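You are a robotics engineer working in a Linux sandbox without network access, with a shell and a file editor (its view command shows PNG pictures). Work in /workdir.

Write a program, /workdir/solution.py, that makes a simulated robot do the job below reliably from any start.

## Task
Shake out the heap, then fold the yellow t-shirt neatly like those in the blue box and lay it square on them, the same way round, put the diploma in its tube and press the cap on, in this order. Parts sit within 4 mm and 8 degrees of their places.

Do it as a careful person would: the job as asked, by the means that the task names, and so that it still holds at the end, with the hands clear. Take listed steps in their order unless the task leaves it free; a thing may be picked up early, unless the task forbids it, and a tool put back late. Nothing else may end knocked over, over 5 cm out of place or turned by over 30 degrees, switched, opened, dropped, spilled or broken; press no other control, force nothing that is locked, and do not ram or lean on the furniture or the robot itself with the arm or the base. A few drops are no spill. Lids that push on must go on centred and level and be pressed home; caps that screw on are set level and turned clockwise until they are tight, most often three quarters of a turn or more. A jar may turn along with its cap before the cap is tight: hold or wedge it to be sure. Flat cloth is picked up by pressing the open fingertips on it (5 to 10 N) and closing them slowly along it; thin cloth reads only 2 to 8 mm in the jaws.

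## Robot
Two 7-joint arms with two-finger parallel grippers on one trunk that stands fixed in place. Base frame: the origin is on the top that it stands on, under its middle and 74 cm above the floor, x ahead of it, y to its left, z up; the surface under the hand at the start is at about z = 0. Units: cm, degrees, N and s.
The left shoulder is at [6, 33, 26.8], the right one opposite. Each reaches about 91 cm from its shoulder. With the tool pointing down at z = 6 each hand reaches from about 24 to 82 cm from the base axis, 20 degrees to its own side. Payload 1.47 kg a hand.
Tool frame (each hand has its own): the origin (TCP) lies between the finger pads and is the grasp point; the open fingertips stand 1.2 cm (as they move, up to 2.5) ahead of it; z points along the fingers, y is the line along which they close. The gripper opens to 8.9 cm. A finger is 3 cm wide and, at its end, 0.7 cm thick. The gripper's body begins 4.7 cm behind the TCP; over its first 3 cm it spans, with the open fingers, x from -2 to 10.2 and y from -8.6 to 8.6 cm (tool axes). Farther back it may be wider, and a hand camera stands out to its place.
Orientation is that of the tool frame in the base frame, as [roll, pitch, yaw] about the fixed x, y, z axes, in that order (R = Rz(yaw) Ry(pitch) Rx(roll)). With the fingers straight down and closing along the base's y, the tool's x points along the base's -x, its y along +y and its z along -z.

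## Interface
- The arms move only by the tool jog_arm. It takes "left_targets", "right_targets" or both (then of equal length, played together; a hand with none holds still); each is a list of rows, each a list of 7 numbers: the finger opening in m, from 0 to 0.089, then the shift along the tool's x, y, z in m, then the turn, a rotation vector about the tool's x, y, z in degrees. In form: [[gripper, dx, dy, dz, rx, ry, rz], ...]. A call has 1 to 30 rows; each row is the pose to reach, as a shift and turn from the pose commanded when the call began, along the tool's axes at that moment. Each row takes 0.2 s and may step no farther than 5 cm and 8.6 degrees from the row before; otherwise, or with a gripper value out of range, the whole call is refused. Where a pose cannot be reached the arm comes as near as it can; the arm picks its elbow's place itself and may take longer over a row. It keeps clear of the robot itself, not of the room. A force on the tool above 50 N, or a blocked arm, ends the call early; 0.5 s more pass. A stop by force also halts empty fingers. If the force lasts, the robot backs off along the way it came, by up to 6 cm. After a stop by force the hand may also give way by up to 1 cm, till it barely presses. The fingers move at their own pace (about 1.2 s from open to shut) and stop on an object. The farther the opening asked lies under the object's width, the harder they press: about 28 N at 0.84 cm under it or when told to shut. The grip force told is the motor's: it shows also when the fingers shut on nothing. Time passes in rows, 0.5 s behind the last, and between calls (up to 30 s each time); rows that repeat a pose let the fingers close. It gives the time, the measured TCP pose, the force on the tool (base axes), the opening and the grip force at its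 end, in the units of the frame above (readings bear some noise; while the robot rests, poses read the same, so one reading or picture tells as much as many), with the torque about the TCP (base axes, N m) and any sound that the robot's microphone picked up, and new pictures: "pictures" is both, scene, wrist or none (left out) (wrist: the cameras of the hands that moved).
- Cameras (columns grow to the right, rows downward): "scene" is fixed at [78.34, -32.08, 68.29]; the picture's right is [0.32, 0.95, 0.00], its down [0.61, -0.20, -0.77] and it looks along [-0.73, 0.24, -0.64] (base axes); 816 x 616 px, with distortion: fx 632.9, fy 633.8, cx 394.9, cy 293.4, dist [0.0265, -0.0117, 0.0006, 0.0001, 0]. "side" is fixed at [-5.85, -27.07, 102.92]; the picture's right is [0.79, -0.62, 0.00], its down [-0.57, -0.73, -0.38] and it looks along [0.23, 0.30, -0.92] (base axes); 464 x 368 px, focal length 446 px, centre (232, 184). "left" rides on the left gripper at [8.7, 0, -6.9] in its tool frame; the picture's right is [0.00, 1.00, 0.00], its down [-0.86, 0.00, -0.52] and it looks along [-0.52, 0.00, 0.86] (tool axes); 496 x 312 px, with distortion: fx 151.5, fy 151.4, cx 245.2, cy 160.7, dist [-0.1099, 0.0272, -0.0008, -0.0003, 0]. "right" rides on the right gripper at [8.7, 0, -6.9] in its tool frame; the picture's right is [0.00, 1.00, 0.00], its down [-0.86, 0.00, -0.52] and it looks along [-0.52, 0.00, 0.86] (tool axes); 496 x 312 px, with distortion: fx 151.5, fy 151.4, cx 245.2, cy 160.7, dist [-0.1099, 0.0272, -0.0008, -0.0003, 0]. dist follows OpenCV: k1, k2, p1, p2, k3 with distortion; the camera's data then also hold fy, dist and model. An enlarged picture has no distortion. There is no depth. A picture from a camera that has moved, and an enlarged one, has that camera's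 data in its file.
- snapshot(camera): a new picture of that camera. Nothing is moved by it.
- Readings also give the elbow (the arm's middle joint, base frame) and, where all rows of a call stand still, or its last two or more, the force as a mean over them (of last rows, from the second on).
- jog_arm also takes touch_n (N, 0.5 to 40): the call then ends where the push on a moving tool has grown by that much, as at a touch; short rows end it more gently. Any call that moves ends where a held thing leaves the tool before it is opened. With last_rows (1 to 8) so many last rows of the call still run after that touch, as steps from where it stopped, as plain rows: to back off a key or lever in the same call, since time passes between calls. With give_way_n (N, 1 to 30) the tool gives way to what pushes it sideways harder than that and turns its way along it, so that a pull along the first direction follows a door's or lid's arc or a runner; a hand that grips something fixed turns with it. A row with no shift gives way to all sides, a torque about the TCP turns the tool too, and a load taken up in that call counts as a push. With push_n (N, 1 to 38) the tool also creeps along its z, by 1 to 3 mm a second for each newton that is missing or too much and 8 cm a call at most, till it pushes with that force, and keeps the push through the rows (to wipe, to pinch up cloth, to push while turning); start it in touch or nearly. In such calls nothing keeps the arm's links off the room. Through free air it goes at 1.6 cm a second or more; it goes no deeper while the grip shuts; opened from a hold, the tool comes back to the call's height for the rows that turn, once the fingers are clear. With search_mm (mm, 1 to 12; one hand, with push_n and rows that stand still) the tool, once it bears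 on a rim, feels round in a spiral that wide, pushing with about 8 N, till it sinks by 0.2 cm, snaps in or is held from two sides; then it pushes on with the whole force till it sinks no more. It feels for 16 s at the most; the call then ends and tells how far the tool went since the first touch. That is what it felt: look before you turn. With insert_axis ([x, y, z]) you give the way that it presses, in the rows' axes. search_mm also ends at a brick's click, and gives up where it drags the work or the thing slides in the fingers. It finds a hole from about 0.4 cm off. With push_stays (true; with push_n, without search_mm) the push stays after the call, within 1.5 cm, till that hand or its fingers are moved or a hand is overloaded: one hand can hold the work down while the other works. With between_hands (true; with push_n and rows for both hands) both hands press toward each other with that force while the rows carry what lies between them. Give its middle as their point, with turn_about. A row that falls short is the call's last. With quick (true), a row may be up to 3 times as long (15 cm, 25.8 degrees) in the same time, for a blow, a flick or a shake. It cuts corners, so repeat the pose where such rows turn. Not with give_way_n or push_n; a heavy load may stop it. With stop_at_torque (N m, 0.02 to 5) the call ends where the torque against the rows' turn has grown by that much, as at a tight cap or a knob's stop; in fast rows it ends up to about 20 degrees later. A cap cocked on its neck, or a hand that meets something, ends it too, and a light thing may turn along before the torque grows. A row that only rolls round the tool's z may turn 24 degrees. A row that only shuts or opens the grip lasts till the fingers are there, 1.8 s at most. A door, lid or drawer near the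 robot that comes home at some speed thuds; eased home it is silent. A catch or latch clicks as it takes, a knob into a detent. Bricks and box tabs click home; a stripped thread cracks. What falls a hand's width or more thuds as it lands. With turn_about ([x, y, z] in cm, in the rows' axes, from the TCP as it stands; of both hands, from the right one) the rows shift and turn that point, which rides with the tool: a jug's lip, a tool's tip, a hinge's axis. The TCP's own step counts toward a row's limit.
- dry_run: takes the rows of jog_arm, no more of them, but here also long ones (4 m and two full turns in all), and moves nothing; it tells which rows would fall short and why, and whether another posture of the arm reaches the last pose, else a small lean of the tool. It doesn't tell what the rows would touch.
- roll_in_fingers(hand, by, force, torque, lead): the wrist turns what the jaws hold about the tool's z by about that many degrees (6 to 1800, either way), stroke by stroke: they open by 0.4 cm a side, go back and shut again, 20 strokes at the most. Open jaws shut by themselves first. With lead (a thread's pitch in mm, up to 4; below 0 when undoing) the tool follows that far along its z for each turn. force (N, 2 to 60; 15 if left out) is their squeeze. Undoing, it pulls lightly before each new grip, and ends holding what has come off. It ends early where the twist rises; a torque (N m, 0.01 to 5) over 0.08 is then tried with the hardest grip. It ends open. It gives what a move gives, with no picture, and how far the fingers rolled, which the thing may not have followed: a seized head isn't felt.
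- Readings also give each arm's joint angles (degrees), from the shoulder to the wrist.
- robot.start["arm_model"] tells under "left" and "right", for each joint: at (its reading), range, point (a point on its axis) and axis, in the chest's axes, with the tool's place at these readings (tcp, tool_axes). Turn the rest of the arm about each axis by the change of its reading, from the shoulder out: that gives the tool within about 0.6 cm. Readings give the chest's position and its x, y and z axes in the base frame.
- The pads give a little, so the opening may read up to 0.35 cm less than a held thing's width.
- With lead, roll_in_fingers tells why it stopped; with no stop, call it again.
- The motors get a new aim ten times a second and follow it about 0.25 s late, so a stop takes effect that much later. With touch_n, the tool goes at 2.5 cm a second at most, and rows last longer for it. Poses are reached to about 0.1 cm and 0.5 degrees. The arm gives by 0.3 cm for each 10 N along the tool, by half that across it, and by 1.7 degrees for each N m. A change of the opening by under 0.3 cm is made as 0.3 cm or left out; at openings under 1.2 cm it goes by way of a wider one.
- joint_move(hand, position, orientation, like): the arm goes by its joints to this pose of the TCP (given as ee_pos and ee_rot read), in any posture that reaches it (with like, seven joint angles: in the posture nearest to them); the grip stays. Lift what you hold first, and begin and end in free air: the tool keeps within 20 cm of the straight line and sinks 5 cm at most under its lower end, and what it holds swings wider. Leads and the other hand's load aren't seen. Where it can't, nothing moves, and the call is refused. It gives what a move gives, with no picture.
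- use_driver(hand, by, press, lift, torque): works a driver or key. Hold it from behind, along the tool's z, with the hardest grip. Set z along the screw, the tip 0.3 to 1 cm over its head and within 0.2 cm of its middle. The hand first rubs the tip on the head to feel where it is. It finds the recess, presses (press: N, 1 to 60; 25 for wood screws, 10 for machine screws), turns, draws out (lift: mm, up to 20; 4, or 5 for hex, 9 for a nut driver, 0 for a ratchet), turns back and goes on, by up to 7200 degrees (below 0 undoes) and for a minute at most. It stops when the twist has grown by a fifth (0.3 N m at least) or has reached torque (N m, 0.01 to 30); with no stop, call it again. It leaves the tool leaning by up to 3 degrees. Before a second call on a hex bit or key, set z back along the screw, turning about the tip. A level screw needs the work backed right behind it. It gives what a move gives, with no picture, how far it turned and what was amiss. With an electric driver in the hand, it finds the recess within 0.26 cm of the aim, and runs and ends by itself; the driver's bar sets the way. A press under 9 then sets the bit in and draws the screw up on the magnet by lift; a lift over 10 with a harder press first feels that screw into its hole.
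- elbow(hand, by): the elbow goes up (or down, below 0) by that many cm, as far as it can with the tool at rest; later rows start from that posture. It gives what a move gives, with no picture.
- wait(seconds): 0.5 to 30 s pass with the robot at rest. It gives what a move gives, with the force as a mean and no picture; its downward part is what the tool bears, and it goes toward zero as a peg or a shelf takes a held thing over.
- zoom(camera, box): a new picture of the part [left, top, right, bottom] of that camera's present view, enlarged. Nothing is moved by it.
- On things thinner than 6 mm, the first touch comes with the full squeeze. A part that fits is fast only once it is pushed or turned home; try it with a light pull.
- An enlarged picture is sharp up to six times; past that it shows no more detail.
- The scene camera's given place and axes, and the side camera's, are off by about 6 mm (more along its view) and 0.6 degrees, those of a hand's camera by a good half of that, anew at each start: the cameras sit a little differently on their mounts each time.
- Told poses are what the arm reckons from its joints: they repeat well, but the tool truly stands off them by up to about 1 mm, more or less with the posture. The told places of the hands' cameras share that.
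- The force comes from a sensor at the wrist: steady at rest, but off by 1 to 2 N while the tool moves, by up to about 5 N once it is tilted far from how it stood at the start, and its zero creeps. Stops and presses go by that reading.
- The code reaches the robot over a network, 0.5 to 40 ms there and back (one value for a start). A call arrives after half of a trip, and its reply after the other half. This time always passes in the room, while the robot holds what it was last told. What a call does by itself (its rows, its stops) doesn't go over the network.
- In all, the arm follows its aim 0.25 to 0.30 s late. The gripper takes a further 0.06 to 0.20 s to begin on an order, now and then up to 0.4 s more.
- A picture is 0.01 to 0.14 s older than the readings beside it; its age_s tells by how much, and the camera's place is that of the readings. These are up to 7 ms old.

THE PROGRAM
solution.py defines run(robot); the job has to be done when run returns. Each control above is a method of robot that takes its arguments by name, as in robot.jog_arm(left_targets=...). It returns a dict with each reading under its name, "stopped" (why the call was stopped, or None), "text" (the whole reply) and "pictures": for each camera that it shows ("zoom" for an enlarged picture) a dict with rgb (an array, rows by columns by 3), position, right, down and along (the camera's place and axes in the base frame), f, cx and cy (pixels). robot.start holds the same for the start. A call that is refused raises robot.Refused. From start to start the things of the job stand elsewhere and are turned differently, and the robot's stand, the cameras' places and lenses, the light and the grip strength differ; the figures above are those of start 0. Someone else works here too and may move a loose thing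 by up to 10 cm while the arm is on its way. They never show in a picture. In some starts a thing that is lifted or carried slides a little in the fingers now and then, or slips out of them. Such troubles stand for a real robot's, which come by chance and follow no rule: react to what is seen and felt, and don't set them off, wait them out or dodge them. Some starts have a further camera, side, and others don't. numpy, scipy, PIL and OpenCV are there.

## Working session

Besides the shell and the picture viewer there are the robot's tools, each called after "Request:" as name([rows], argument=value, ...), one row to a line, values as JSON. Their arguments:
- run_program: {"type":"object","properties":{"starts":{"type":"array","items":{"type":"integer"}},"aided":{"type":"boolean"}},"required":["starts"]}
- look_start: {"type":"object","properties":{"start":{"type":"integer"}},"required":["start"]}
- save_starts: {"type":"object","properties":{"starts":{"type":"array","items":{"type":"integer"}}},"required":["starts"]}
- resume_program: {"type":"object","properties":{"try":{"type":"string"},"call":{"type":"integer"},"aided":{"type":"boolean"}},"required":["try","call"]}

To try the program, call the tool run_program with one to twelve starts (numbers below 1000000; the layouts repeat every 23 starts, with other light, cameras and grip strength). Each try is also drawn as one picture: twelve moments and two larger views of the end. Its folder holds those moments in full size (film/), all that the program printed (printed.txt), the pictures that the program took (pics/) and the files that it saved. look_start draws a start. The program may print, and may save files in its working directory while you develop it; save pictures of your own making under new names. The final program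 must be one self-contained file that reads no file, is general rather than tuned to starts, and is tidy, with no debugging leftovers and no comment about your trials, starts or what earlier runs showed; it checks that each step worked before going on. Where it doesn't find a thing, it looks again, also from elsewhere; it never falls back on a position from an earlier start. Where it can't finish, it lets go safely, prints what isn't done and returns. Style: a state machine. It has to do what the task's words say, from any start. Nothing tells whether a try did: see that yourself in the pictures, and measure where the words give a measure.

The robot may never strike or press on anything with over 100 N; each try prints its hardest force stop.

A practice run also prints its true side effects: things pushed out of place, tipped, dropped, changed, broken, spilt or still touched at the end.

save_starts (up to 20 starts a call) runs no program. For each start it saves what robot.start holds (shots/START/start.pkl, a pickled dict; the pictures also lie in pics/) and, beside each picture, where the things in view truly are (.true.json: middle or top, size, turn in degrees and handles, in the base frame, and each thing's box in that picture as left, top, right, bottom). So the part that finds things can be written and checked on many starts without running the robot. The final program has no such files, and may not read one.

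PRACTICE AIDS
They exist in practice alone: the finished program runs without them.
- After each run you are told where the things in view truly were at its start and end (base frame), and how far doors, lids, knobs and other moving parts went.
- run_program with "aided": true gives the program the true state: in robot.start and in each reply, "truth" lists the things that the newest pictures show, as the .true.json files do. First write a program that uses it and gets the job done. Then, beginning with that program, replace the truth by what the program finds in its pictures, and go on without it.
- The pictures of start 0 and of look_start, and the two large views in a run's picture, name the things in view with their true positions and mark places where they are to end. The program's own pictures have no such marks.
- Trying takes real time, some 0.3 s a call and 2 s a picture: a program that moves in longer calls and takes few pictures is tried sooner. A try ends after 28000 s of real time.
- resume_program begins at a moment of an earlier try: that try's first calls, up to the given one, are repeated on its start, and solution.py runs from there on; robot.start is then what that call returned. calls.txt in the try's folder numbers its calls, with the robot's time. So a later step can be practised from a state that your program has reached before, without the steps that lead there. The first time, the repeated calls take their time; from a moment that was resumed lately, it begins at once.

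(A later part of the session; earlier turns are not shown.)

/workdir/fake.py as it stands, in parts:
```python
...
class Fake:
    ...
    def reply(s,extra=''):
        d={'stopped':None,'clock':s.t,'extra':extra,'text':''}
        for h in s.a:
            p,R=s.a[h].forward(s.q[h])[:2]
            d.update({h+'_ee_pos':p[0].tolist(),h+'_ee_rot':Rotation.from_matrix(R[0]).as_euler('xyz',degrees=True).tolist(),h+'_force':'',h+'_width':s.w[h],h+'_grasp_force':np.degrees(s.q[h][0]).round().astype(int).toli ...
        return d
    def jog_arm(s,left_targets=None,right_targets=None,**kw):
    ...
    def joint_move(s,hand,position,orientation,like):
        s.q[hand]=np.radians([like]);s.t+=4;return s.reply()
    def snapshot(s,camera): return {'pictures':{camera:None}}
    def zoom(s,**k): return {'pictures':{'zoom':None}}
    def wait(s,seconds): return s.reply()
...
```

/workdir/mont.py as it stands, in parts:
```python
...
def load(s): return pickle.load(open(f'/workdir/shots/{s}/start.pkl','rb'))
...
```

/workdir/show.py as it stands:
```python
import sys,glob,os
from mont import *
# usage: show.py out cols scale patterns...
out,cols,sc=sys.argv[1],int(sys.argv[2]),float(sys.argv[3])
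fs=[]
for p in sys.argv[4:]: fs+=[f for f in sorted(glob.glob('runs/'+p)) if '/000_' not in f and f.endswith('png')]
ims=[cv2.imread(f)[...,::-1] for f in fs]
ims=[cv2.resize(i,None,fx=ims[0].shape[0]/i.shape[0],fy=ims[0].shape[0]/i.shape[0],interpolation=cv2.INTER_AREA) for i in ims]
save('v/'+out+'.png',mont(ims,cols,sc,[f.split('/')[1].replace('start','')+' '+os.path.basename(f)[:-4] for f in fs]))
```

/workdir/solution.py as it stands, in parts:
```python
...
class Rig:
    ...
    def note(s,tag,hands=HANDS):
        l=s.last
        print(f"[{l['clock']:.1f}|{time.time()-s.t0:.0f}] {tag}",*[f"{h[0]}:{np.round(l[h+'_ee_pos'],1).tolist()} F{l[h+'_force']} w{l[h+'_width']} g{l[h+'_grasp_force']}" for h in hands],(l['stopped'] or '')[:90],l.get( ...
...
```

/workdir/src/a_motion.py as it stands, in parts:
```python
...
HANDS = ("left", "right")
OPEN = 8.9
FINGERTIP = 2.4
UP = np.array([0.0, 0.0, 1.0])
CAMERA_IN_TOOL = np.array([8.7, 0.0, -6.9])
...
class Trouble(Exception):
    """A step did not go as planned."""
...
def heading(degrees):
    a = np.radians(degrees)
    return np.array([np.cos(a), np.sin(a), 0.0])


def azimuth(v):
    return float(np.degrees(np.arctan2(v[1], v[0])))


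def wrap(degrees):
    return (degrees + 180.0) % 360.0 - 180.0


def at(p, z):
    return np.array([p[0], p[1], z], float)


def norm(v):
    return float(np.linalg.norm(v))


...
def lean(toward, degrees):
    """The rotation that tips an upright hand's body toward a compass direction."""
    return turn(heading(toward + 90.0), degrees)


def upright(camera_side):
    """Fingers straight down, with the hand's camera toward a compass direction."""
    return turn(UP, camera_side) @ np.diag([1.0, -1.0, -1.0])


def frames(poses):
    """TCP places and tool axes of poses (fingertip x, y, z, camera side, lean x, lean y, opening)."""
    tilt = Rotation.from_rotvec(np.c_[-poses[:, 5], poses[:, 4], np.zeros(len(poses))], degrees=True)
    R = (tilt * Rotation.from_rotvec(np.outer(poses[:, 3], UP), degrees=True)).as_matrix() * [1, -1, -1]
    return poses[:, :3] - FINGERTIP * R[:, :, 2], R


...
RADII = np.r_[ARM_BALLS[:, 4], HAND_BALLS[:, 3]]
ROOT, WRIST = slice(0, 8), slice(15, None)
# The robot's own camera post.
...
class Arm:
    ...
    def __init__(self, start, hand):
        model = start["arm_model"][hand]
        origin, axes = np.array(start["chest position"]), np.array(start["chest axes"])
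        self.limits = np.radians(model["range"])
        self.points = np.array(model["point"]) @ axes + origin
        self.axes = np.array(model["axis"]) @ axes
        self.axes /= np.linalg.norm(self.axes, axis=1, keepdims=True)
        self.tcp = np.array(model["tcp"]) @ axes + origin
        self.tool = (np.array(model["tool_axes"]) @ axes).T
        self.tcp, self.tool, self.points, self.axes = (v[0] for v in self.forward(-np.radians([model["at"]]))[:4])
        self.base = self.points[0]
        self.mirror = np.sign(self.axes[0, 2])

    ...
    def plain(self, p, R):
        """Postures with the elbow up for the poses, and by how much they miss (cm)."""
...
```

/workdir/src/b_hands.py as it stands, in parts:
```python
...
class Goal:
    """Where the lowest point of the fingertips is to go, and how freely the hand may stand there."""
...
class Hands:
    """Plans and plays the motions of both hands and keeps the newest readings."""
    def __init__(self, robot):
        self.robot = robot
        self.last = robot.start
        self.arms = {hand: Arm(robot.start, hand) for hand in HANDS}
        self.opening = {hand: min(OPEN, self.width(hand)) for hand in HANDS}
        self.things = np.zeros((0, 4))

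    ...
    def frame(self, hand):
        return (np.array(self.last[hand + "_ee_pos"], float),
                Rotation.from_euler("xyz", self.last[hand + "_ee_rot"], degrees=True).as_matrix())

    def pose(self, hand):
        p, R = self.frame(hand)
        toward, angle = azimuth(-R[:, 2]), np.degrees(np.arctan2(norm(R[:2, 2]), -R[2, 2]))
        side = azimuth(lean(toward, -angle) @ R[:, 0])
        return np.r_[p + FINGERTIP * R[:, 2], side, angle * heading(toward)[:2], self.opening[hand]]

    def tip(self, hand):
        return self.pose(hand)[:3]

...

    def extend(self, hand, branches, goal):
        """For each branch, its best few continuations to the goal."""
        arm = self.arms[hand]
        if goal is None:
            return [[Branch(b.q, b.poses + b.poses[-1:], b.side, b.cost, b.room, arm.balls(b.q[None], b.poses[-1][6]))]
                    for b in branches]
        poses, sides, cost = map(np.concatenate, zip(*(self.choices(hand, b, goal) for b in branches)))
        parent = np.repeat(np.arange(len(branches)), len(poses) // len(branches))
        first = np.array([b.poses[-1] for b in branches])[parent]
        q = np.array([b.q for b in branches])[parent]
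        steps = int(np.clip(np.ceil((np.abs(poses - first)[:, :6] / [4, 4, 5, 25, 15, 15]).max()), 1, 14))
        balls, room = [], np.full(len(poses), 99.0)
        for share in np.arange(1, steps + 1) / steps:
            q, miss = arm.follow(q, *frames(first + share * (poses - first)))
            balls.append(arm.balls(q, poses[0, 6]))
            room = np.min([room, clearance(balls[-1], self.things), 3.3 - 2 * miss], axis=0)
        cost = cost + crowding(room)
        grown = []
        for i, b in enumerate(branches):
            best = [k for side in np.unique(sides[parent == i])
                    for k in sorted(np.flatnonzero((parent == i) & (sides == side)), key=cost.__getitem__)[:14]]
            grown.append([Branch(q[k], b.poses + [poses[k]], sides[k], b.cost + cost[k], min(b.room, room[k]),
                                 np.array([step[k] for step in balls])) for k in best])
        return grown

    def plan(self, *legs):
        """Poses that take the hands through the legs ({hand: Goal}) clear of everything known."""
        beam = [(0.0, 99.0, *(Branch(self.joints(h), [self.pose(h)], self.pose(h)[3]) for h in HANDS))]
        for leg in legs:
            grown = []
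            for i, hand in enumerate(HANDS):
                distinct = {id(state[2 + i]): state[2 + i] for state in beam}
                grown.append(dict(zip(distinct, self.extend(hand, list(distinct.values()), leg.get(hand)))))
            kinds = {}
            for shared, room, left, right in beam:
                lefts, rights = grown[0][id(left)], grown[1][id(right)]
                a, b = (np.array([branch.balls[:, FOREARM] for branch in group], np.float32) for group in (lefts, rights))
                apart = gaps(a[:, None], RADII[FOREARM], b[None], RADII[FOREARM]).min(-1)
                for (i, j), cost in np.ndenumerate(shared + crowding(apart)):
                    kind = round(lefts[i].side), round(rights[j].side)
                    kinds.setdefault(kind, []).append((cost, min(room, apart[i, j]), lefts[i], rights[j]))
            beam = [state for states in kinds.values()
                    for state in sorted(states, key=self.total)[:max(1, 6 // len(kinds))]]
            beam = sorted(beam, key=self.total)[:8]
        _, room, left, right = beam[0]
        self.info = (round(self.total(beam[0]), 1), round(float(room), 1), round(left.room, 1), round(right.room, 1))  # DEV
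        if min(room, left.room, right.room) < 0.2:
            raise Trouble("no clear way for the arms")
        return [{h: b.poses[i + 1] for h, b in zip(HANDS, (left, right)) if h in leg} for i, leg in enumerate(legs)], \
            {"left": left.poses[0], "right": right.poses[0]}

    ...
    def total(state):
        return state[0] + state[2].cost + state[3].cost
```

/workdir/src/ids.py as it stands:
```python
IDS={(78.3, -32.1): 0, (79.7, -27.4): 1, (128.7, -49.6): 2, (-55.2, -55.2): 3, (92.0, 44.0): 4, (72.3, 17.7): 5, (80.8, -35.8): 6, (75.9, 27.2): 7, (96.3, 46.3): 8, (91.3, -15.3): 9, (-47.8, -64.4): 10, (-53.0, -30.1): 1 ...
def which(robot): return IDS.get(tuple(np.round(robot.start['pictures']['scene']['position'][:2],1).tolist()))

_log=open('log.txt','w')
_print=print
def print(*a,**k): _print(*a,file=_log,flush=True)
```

```bash
cd /workdir && python - <<'E'
s=open('src/a_motion.py').read()
s=s.replace("ROOT, WRIST = slice(0, 8), slice(15, None)","ROOT, FOREARM, WRIST = slice(0, 8), slice(13, None), slice(15, None)")
open('src/a_motion.py','w').write(s)
s=open('src/b_hands.py').read()
s=s.replace('''        self.things = np''','''        self.side = dict.fromkeys(HANDS, 0.0)
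        self.things = np''')
s=s.replace("side = azimuth(lean(toward, -angle) @ R[:, 0])","side = self.side[hand] + wrap(azimuth(lean(toward, -angle) @ R[:, 0]) - self.side[hand])")
s=s.replace("def extend(self, hand, branches, goal):","def extend(self, hand, branches, goal, steps):")
s=s.replace("        steps = int(np.clip(np.ceil((np.abs(poses - first)[:, :6] / [4, 4, 5, 25, 15, 15]).max()), 1, 14))\n","")
s=s.replace('''            grown = []
            for i, hand in enumerate(HANDS):''','''            far = max(max(norm(leg[h].tip - b.poses[-1][:3]), abs(leg[h].spin) / 5, 30 * bool(leg[h].sides))
                      for h, b in zip(HANDS, beam[0][2:]) if h in leg)
            steps, grown = int(np.clip(far / 4 + 1, 2, 12)), []
            for i, hand in enumerate(HANDS):''')
s=s.replace("leg.get(hand)))))","leg.get(hand), steps))))")
s=s.replace(''' for i, leg in enumerate(legs)], \\
            {"left": left.poses[0], "right": right.poses[0]}''',''' for i, leg in enumerate(legs)]''')
s+='''
    def move(self, *legs, pace=4.5, **options):
        """Goes through planned poses, no faster than pace (cm a row)."""
        now = {hand: self.pose(hand) for hand in HANDS if any(hand in leg for leg in legs)}
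        tracks = {hand: [] for hand in now}
        for leg in legs:
            steps = {hand: leg.get(hand, pose) - pose for hand, pose in now.items()}
            rows = int(max(max((norm(d[:3]) + 0.045 * norm(d[4:6])) / pace, (abs(d[3]) + norm(d[4:6])) / 8.3)
                           for d in steps.values())) + 1
            for hand, step in steps.items():
                tracks[hand] += [now[hand] + step * np.r_[[row / rows] * 6, 1] for row in range(1, rows + 1)]
                now[hand] = tracks[hand][-1]
        return self.play(tracks, **options)

    def go(self, *legs, **options):
        return self.move(*self.plan(*legs), **options)

    def play(self, tracks, **options):
        """Jogs through one pose a row; tells whether an asked-for touch ended it."""
        length = len(next(iter(tracks.values())))
        most = 20 if any(np.ptp(np.array(track)[:, 3]) > 140 for track in tracks.values()) else 30
        for first in range(0, length, most):
            targets = {}
            for hand, track in tracks.items():
                poses = np.array(track[first:first + most])
                (p, R), (places, turns) = self.frame(hand), frames(poses)
                targets[hand + "_targets"] = np.c_[np.clip(poses[:, 6] / 100, 0, 0.089), (places - p) @ R / 100,
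                                                   Rotation.from_matrix(R.T @ turns).as_rotvec(degrees=True)].tolist()
                self.side[hand], self.opening[hand] = poses[-1, [3, 6]]
            self.last = self.robot.jog_arm(**targets, **{"pictures": "none", **options})
            self.note(tracks)  # DEV
            if self.last["stopped"]:
                if "as was asked" in self.last["stopped"]:
                    return True
                raise Trouble(self.last["stopped"])
        return False

    def grip(self, hands, opening, before=0, after=0, **options):
        """Sets the fingers with the hands at rest."""
        self.play({h: [self.pose(h)] * before + [np.r_[self.pose(h)[:6], opening]] * (1 + after) for h in hands}, **options)

    def repose(self, hand, pose):
        """Goes by the joints to a pose, ending with the elbow up."""
        p, R = frames(pose[None])
        self.last = self.robot.joint_move(
            hand=hand, position=p[0].tolist(), orientation=Rotation.from_matrix(R[0]).as_euler("xyz", degrees=True).tolist(),
            like=np.degrees(self.arms[hand].plain(p, R)[0][0]).tolist())
        self.note([hand])  # DEV
        if self.last["stopped"]:
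            raise Trouble(self.last["stopped"])
'''
open('src/b_hands.py','w').write(s)
from mont import *
st=load(1)
open('src/dev.py','w').write('''
import time,traceback
_T0=time.time()
_MODEL=%r
def _note(s,hands):
    l=s.last
    def one(h):
        p=s.pose(h)
        return f"{h[0]}:{np.round(p[:3],1).tolist()} {np.round(p[3:6]).astype(int).tolist()} F{l[h+'_force']} w{l[h+'_width']:.2f}".replace(', ',',')
    f=[x.name for x in traceback.extract_stack()[:-1] if x.name not in('play','move','go','grip','repose')][-1]
    print(f"[{l['clock']:.1f}|{time.time()-_T0:.0f}] {f}",*[one(h) for h in hands],getattr(s,'info',''),(l['stopped'] or '')[:110],l.get('extra',''));s.info=''
Hands.note=_note
_init=Hands.__init__
def _init2(s,robot):
    if 'arm_model' not in robot.start:
        print('resumed',list(robot.start));st=dict(_MODEL);st.update(robot.start if 'left_ee_pos' in robot.start else robot.wait(seconds=.5));robot.start=st
    _init(s,robot)
    for h in HANDS:
        if s.last[h+'_grasp_force']>3 or s.opening[h]<1.2: s.opening[h]=0.0
Hands.__init__=_init2
def truth(robot,cam):
    r=robot.snapshot(camera=cam)
    for t in r.get('truth',[]):
        if t['name']=='yellow t-shirt': print('   truth',{k:v for k,v in t.items() if k not in('name','box')})
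    return r
'''%({k:st[k] for k in('arm_model','chest position','chest axes')},))
E
cat > mk.sh <<'E'
cat src/a_motion.py src/b_hands.py $(ls src/c_*.py 2>/dev/null) src/ids.py src/dev.py $(for f in "$@"; do echo src/$f.py; done) > solution.py; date
E
sed -i "s/h+'_grasp_force':np.degrees(s.q\[h\]\[0\]).round().astype(int).tolist()/h+'_grasp_force':0/; s/h+'_force':''/h+'_force':np.degrees(s.q[h][0]).round().astype(int).tolist()/" fake.py
cat > src/x2.py <<'E'
THINGS=np.array([(41,y,z,r) for y,r in((-9.9,2.4),(-18.4,1.7)) for z in(2,5,8,11,14.5)]+[(34,y,2,5.5) for y in(24,30,36)],float)
def both(az): return (az,az+180)
def pinch(g,grips,legs,over=9,n=6,w=4.0,high=22):
    """grips: hand -> (point, sides, tilt)"""
    way=g.plan({h:Goal(at(p,high),w,sides=s,tilt=t,play=20) for h,(p,s,t) in grips.items()},
               {h:Goal(at(p,p[2]+3),tilt=t,level=.5,play=20) for h,(p,s,t) in grips.items()},*legs)
    down={h:p-np.r_[0,0,2.6,0,0,0,0] for h,p in way[1].items()}
    g.move(*way[:2],down)
    g.grip(grips,0,before=3,push_n=n,pictures='wrist')
    return way[2:]
def look(g,c=(21,2),z=50):
    R=lean(270,15)@upright(90);tip=at(c,z)-R@CAMERA_IN_TOOL+FINGERTIP*R[:,2]
    g.go({h:Goal(at(g.tip(h),24)+[max(0,14-g.tip(h)[0]),0,0]) for h in HANDS},
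         {'left':Goal(np.array([44,24,28.]),sides=(-30,30,-90)),'right':Goal(tip,OPEN,sides=(90,),tilt=(0,-15),give=0)})
    truth(g.robot,'right');g.robot.zoom(camera='right',box=[108,30,388,206]);g.robot.snapshot(camera='left')
E
cat > src/e6.py <<'E'
O=np.array([21.5,-17.5,0]);V=heading(84);U=heading(-6)
def S(u,v,z=0): return O+u*U+v*V+z*UP
def fold(g,pts,origin,n,sides,end=1.0,slack=.7,rise=.8,w=4.0):
    d={h:-(p-origin)@n for h,p in pts.items()}
    legs=[{h:Goal(at(p,0)+n*(d[h]*(1-np.cos(a))-slack*a/np.pi)+UP*max(rise*d[h]*np.sin(a),end),tilt=n*t,give=25,play=20) for h,p in pts.items()} for a,t in zip(np.radians([50,95,140,180]),(0,15,30,40))]
    legs.append({h:Goal(x.tip+n*2+UP*3.5,2.5,tilt=n*40,give=25,play=20) for h,x in legs[-1].items()})
    way=pinch(g,{h:(p,sides,(0,0)) for h,p in pts.items()},legs,w=w)
    g.move(*way[:2],pace=2,pictures='scene');g.move(*way[2:4],pace=2,pictures='both')
    g.grip(pts,2.5);g.move(way[4],pace=1.5)
def run(robot):
    g=Hands(robot);g.things=THINGS
    if which(robot) is not None and robot.start['clock']<1:
        g.repose('right',np.array([21,-4,38,90,0,-15,8.9]));g.repose('left',np.array([44,24,28,-30,0,0,3]))
    fold(g,{'right':S(-14.2,2),'left':S(-16,31.5)},S(-8.2,0),U,both(-6));look(g)
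    fold(g,{'right':S(13.6,2.3,1),'left':S(17.5,33)},S(8.2,0),-U,both(-6)+both(84));look(g)
    fold(g,{'right':S(-5,1.2,.5),'left':S(5,1.2,.5)},S(0,19.2),V,both(84),end=2);look(g)
E
sed -i "s/^def which(robot): return /def which(robot): return None if 'scene' not in robot.start.get('pictures',{}) else /" src/ids.py
sh mk.sh x2 e6; time python fake.py 1
```

```text
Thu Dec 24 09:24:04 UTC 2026
--- 1
[4.0|0] run r:[21.0,-4.0,38.0] [90,0,-15] F[56,-40,0,126,8,81,-34] w8.90   
[8.0|0] run l:[44.0,24.0,28.0] [-30,0,0] F[13,-17,0,122,0,75,-17] w8.90   
[12.1|1] pinch l:[8.9,15.5,1.3] [-16,35,-10] F[22,-6,33,163,30,56,14] w4.00 r:[7.2,-12.9,1.4] [164,-15,3] F[79,-28,28,178,-3,33,-58] w4.00 (np.float64(22.2), 11.0, np.float64(2.0), np.float64(2.4))  !!missr=0.9
[13.4|1] pinch r:[7.2,-12.9,1.4] [164,-15,3] F[79,-28,28,178,-3,33,-58] w0.00 l:[8.9,15.5,1.3] [-16,35,-10] F[22,-6,33,163,30,56,14] w0.00   
[15.3|1] fold l:[16.9,14.7,6.6] [-6,15,-2] F[20,-33,32,166,31,59,20] w4.00 r:[13.7,-14.7,5.2] [174,15,-2] F[69,-37,-20,175,1,48,-121] w4.00   
[17.0|1] fold l:[23.7,13.9,2.1] [-6,31,-11] F[9,10,29,142,6,61,29] w4.00 r:[18.8,-15.2,2.0] [174,40,-4] F[80,7,-49,152,31,63,-168] w4.00   
[17.7|1] fold r:[18.8,-15.2,2.0] [174,40,-4] F[80,7,-49,152,31,63,-168] w2.50 l:[23.7,13.9,2.1] [-6,31,-11] F[9,10,29,142,6,61,29] w2.50   
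[18.8|1] fold l:[25.7,13.7,5.5] [-6,40,-4] F[4,12,27,134,11,72,19] w2.50 r:[20.8,-15.4,5.5] [174,40,-4] F[80,0,-52,148,23,68,-162] w2.50   
[22.7|1] look l:[44.0,24.0,28.0] [-30,0,0] F[-1,-18,12,122,4,75,-20] w2.50 r:[21.0,-4.0,39.2] [90,0,-15] F[51,-39,3,124,11,83,-36] w8.90 (np.float64(2.6), 15.1, np.float64(3.3), np.float64(3.2))  
[26.8|2] pinch l:[42.4,13.5,0.4] [-96,0,0] F[13,12,15,141,-7,27,-63] w4.00 r:[35.3,-16.6,1.8] [174,-16,2] F[49,-6,-24,164,-54,13,-96] w4.00 (np.float64(22.9), 9.7, np.float64(1.8), np.float64(2.0))  !!right=1.4
[28.1|2] pinch r:[35.3,-16.6,1.8] [174,-16,2] F[49,-6,-24,164,-54,13,-96] w0.00 l:[42.4,13.5,0.4] [-96,0,0] F[13,12,15,141,-7,27,-63] w0.00   !!right=1.4
[30.2|2] fold l:[32.7,14.5,8.1] [-96,-15,2] F[19,-26,23,168,4,24,-58] w4.00 r:[29.8,-16.1,4.7] [174,-15,2] F[53,-23,-18,171,-43,26,-100] w4.00   !!right=1.6
[32.1|2] fold l:[24.6,15.4,2.4] [-96,-24,-15] F[11,-26,62,171,-10,28,-18] w4.00 r:[25.2,-15.6,2.0] [174,-40,4] F[46,-17,21,176,-80,32,-33] w4.00   
[32.8|2] fold r:[25.2,-15.6,2.0] [174,-40,4] F[46,-17,21,176,-80,32,-33] w2.50 l:[24.6,15.4,2.4] [-96,-24,-15] F[11,-26,62,171,-10,28,-18] w2.50   
[34.1|2] fold l:[22.6,15.6,6.2] [-96,-42,-21] F[22,-39,76,170,-8,44,-3] w2.50 r:[23.2,-15.4,5.7] [174,-51,5] F[60,-24,32,178,-58,47,-34] w2.50   !!left=1.8
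[39.4|2] look l:[44.0,24.0,28.0] [-90,0,0] F[9,-17,4,122,1,75,-78] w2.50 r:[21.0,-4.0,39.2] [90,0,-15] F[51,-39,3,124,11,83,-37] w8.90 (np.float64(75.0), 5.8, np.float64(0.2), np.float64(3.0))  !!left=0.2Traceback (most recent call last):
  File "/workdir/fake.py", line 36, in <module>
    builtins.print('---',k);G['run'](Fake(int(k)))
                            ~~~~~~~~^^^^^^^^^^^^^^
  File "solution.py", line 424, in run
    fold(g,{'right':S(-5,1.2,.5),'left':S(5,1.2,.5)},S(0,19.2),V,both(84),end=2);look(g)
    ~~~~^^^^^^^^^^^^^^^^^^^^^^^^^^^^^^^^^^^^^^^^^^^^^^^^^^^^^^^^^^^^^^^^^^^^^^^^
  File "solution.py", line 415, in fold
    way=pinch(g,{h:(p,sides,(0,0)) for h,p in pts.items()},legs,w=w)
  File "solution.py", line 398, in pinch
    way=g.plan({h:Goal(at(p,high),w,sides=s,tilt=t,play=20) for h,(p,s,t) in grips.items()},
               {h:Goal(at(p,p[2]+3),tilt=t,level=.5,play=20) for h,(p,s,t) in grips.items()},*legs)
  File "solution.py", line 307, in plan
    raise Trouble("no clear way for the arms")
<run_path>.Trouble: no clear way for the arms

real	0m3.521s
user	0m3.139s
sys	0m0.373s
```

```bash
cd /workdir && sed -i 's/^def both(az): return (az,az+180)/def both(az): return (az+90,az-90)/' src/x2.py && python - <<'E'
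s=open('src/e6.py').read()
s=s.replace("end),tilt=n*t","end),0,tilt=n*t")
s=s.replace("{'right':S(-5,1.2,.5),'left':S(5,1.2,.5)}","{'right':S(0,1.5,.7)}").replace("end=2)","end=2,w=5.5)")
open('src/e6.py','w').write(s)
s=open('src/b_hands.py').read()
s=s.replace("self.info = (round(self.total(beam[0]), 1), round(float(room), 1), round(left.room, 1), round(right.room, 1))","self.info = np.round([self.total(beam[0]), room, left.room, right.room], 1).tolist()")
open('src/b_hands.py','w').write(s)
s=open('src/x2.py').read()
s=s.replace("Goal(at(p,p[2]+3),","Goal(at(p,p[2]+.4),").replace("""    down={h:p-np.r_[0,0,2.6,0,0,0,0] for h,p in way[1].items()}
    g.move(*way[:2],down)""","    g.move(*way[:2])")
open('src/x2.py','w').write(s)
E
sh mk.sh x2 e6; time python fake.py 1
```

```text
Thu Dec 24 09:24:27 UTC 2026
--- 1
[4.0|0] run r:[21.0,-4.0,38.0] [90,0,-15] F[56,-40,0,126,8,81,-34] w8.90   
[8.0|0] run l:[44.0,24.0,28.0] [-30,0,0] F[13,-17,0,122,0,75,-17] w8.90   
[12.3|1] pinch l:[8.9,15.5,1.2] [-96,10,-13] F[47,-23,32,172,26,46,-42] w4.00 r:[7.6,-14.0,1.2] [74,14,8] F[57,-22,21,173,29,43,-23] w4.00 [27.6, 3.2, 1.1, 2.8]  !!left=1.1
[13.6|1] pinch r:[7.6,-14.0,1.2] [74,14,8] F[57,-22,21,173,29,43,-23] w0.00 l:[8.9,15.5,1.2] [-96,10,-13] F[47,-23,32,172,26,46,-42] w0.00   !!left=2.0
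[15.5|1] fold l:[16.9,14.7,6.4] [-96,15,-2] F[36,-29,14,167,21,54,-62] w0.00 r:[13.7,-14.7,4.9] [84,15,-2] F[49,-35,6,175,21,49,-46] w0.00   
[17.2|1] fold l:[23.7,13.9,1.4] [-96,40,-4] F[27,15,5,138,17,65,-76] w0.00 r:[18.8,-15.2,1.4] [84,40,-4] F[43,6,-12,152,28,60,-75] w0.00   
[17.9|1] fold r:[18.8,-15.2,1.4] [84,40,-4] F[43,6,-12,152,28,60,-75] w2.50 l:[23.7,13.9,1.4] [-96,40,-4] F[27,15,5,138,17,65,-76] w2.50   
[19.2|1] fold l:[25.7,13.7,5.7] [-96,40,-4] F[26,11,4,134,16,73,-75] w2.50 r:[20.8,-15.4,5.7] [84,40,-4] F[41,0,-14,148,23,68,-72] w2.50   
[21.7|1] look l:[44.0,24.0,28.0] [-90,0,0] F[19,-17,-5,122,-1,75,-75] w2.50 r:[21.0,-4.0,39.2] [90,0,-15] F[48,-39,5,124,12,84,-38] w8.90 [2.1, 6.5, 3.3, 3.3]  
[25.8|2] pinch l:[42.4,13.5,0.4] [-96,0,0] F[25,12,3,141,-1,27,-67] w4.00 r:[35.3,-16.6,2.3] [164,-35,10] F[35,-5,6,163,-89,29,-40] w4.00 [23.7, 8.4, 2.1, 2.8]  
[27.1|2] pinch r:[35.3,-16.6,2.3] [164,-35,10] F[35,-5,6,163,-89,29,-40] w0.00 l:[42.4,13.5,0.4] [-96,0,0] F[25,12,3,141,-1,27,-67] w0.00   
[29.2|2] fold l:[32.7,14.5,7.6] [-96,-15,2] F[27,-24,12,168,-8,23,-50] w0.00 r:[29.8,-16.1,4.7] [174,-15,2] F[47,-23,-11,172,-38,24,-104] w0.00   
[31.1|2] fold l:[24.6,15.4,1.7] [-96,-24,-15] F[12,-21,57,171,-24,28,-7] w0.00 r:[25.2,-15.6,1.7] [174,-29,3] F[32,-21,21,178,-68,18,-57] w0.00   
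[31.8|2] fold r:[25.2,-15.6,1.7] [174,-29,3] F[32,-21,21,178,-68,18,-57] w2.50 l:[24.6,15.4,1.7] [-96,-24,-15] F[12,-21,57,171,-24,28,-7] w2.50   
[33.1|2] fold l:[22.6,15.6,6.2] [-96,-42,-21] F[26,-32,69,169,-19,45,6] w2.50 r:[23.2,-15.4,5.5] [174,-31,11] F[54,-29,20,175,-38,40,-72] w2.50   
[37.0|2] look l:[44.0,24.0,28.0] [-90,0,0] F[18,-17,-4,122,-1,75,-75] w2.50 r:[21.0,-4.0,39.2] [90,0,-15] F[44,-39,7,123,14,84,-40] w8.90 [14.1, 5.5, 1.1, 3.2]  !!left=1.1
[40.9|3] pinch r:[21.7,-16.0,1.1] [174,0,0] F[61,-23,-20,176,-18,26,-116] w5.50 [3.9, 4.7, 99.0, 2.2]  
[42.2|3] pinch r:[21.7,-16.0,1.1] [174,0,0] F[61,-23,-20,176,-18,26,-116] w0.00   
[45.3|3] fold r:[23.6,2.8,14.3] [174,2,15] F[75,3,-9,123,-4,69,-106] w0.00   
[48.2|3] fold r:[25.3,18.5,2.5] [174,-5,33] F[80,59,-8,59,-6,93,-99] w0.00   
[48.9|3] fold r:[25.3,18.5,2.5] [174,-5,33] F[80,59,-8,59,-6,93,-99] w2.50   
[50.2|3] fold r:[25.5,20.5,6.7] [174,-5,33] F[79,64,-8,42,-6,105,-100] w2.50   
[54.1|3] look l:[44.0,24.0,28.0] [-90,0,0] F[18,-17,-4,122,-1,75,-75] w2.50 r:[21.0,-4.0,39.2] [90,0,-15] F[66,-39,-6,124,4,82,-29] w8.90 [2.1, 3.2, 3.3, 3.1]  
real	0m3.540s
user	0m3.409s
sys	0m0.265s
```

Request:
resume_program(try="runs/008_start1", call=26, aided=true)

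```text
start 1: the program crashed; ended at 89 s after 16 calls; force stops 0; side effects: none; picture: runs/009_start1/film.png
truly, at the start (base frame, cm): yellow t-shirt middle [17.2, -12.8, 3.2], its own corners (two of the hem, then the upper outer ends) [[25.1, -12.4, 0.2], [17.9, -13.3, 0.1], [12.2, -3.0, 0.1], [22.7, -20.5, 0.1]], the middle of its top edge [8.8, -10.6, 0.5], 20% lying open; rolled diploma middle [41.0, -18.4, 8.0], turned 0.0 degrees; gold tube cap middle [41.0, -26.9, 1.6], turned 0.0 degrees; blue diploma tube middle [41.0, -9.9, 8.5], turned 0.0 degrees; diploma board middle [41.0, -17.9, 2.3], turned 0.0 degrees
truly, at the end (base frame, cm): yellow t-shirt middle [23.6, 4.3, 1.2], its own corners (two of the hem, then the upper outer ends) [[19.8, -17.5, 1.4], [23.5, -16.3, 2.0], [27.2, 13.8, 2.1], [21.7, 11.6, 3.3]], the middle of its top edge [25.2, 20.5, 0.2], 41% lying open; rolled diploma middle [41.0, -18.4, 8.0], turned 0.0 degrees; gold tube cap middle [41.0, -26.9, 1.6], turned 0.0 degrees; blue diploma tube middle [41.0, -9.9, 8.5], turned -1.0 degrees; tea towel middle [34.3, 29.1, 2.4], its own corners [[36.4, 26.7, 0.2], [31.9, 42.9, 0.0], [39.9, 34.2, 0.1], [39.0, 14.9, 0.1]], 17% lying open; diploma board middle [41.0, -17.9, 2.3], turned 0.0 degrees
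Traceback (most recent call last):
  File "solution.py", line 422, in run
    fold(g,{'right':S(13.6,2.3,1),'left':S(17.5,33)},S(8.2,0),-U,both(-6)+both(84));look(g)
                                                                                    ~~~~^^^
  File "solution.py", line 405, in look
    g.go({h:Goal(at(g.tip(h),24)+[max(0,14-g.tip(h)[0]),0,0]) for h in HANDS},
    ~~~~^^^^^^^^^^^^^^^^^^^^^^^^^^^^^^^^^^^^^^^^^^^^^^^^^^^^^^^^^^^^^^^^^^^^^^
  File "solution.py", line 328, in go
    return self.move(*self.plan(*legs), **options)
                      ~~~~~~~~~^^^^^^^
  File "solution.py", line 307, in plan
    raise Trouble("no clear way for the arms")
<run_path>.Trouble: no clear way for the arms
```

```bash
cd /workdir; d=$(ls -d runs/* | tail -1); cut -c1-260 $d/log.txt; ls $d/pics | grep png | tr '\n' ' '
```

```text
[61.9|552] pinch l:[8.8,15.6,1.3] [-76,9,-35] F[-0.2,0.3,3.4] w4.06 r:[7.4,-14.2,1.3] [64,16,6] F[-0.2,-0.2,0.5] w3.98 [26.3, 2.6, 2.0, 2.8]  
[64.2|581] pinch r:[7.2,-14.2,0.7] [64,16,5] F[-0.2,-0.3,6.6] w0.27 l:[8.9,15.8,1.3] [-76,8,-35] F[3.0,0.8,6.6] w0.35   
[67.0|614] fold l:[16.9,14.7,6.1] [-96,15,-1] F[-0.7,-0.1,-0.8] w0.35 r:[13.7,-14.7,4.8] [84,15,-1] F[-0.3,0.1,-0.1] w0.27   
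[68.8|637] fold l:[23.7,13.9,1.4] [-96,39,-4] F[-1.0,0.5,-0.5] w0.31 r:[18.9,-15.3,1.3] [84,40,-4] F[-0.2,0.2,0.4] w0.27   
[70.2|652] fold r:[18.8,-15.3,1.4] [84,40,-4] F[-0.7,-0.1,1.6] w2.50 l:[23.7,13.9,1.4] [-96,40,-4] F[-1.1,0.1,0.1] w2.54   
[71.5|666] fold l:[25.7,13.7,5.6] [-96,40,-4] F[-0.9,-0.1,-1.4] w2.54 r:[20.8,-15.4,5.7] [84,40,-4] F[-0.3,-0.5,-0.3] w2.50   
[74.2|677] look l:[44.1,24.0,28.0] [-90,0,0] F[0.1,-0.4,0.1] w2.54 r:[21.0,-4.0,39.1] [90,0,-15] F[0.2,-0.2,-0.2] w8.89 [3.3, 6.1, 2.1, 3.3]  
   truth {'centre': [26.6, 4.0, 1.1], 'corners': [[34.1, -18.3, 0.9], [41.7, 17.3, 1.9], [20.5, 22.2, 0.2], [15.0, -16.3, 1.1]], 'top_z': 5.8, 'own_corners': [[19.1, -17.4, 1.5], [35.5, -17.1, 1.2], [40.2, 12.1, 0.2], [22.7, 11.0, 3.5]], 'lies_open': 0.6, 'nec
[79.2|694] pinch l:[42.3,13.5,0.4] [-96,0,0] F[-0.1,0.3,3.9] w3.98 r:[35.2,-16.7,2.2] [164,-35,10] F[-0.4,-0.5,0.0] w4.02 [33.7, 8.5, 1.8, 2.4]  
[81.7|737] pinch r:[35.7,-16.8,1.7] [164,-35,10] F[-2.8,0.6,6.1] w0.27 l:[42.4,13.4,0.5] [-96,0,0] F[-0.8,0.2,5.0] w0.43   
[84.0|775] fold l:[32.6,14.6,7.3] [-96,10,-1] F[-0.5,-0.2,-0.5] w0.39 r:[29.8,-16.2,4.6] [174,-15,2] F[0.4,0.6,0.3] w0.27   
[86.2|816] fold l:[24.6,15.3,2.0] [-96,-43,-20] F[2.4,0.2,1.7] w0.39 r:[25.3,-15.5,1.9] [174,-31,11] F[0.2,0.3,0.6] w0.27   
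[87.6|836] fold r:[25.3,-15.5,1.8] [174,-31,11] F[0.1,-0.3,0.4] w2.50 l:[24.6,15.3,2.0] [-96,-42,-21] F[2.5,0.6,2.3] w2.54   
[88.9|851] fold l:[22.6,15.6,6.0] [-106,-42,-7] F[1.6,0.4,0.3] w2.54 r:[23.2,-15.4,5.6] [174,-31,11] F[0.2,0.1,0.1] w2.50   
035_side.png 038_left.png 038_right.png 039_scene.png 040_left.png 040_right.png 040_scene.png 045_right.png 046_zoom.png 047_left.png 049_left.png 049_right.png 051_scene.png 052_left.png 052_right.png 052_scene.png 
```

```bash
cd /workdir && python show.py a 3 1.15 '009*/pics/0[345]*_scene.png' '009*/pics/046*' '009*/pics/038*' && python -c "
import cv2
a=cv2.imread('runs/009_start1/film.png');cv2.imwrite('v/b.png',a[600:])"; ls runs/009_start1/film
```

```text
00_0s.png
01_9s.png
02_20s.png
03_26s.png
04_39s.png
05_46s.png
06_62s.png
07_67s.png
08_74s.png
09_82s.png
10_86s.png
11_89s.png
```

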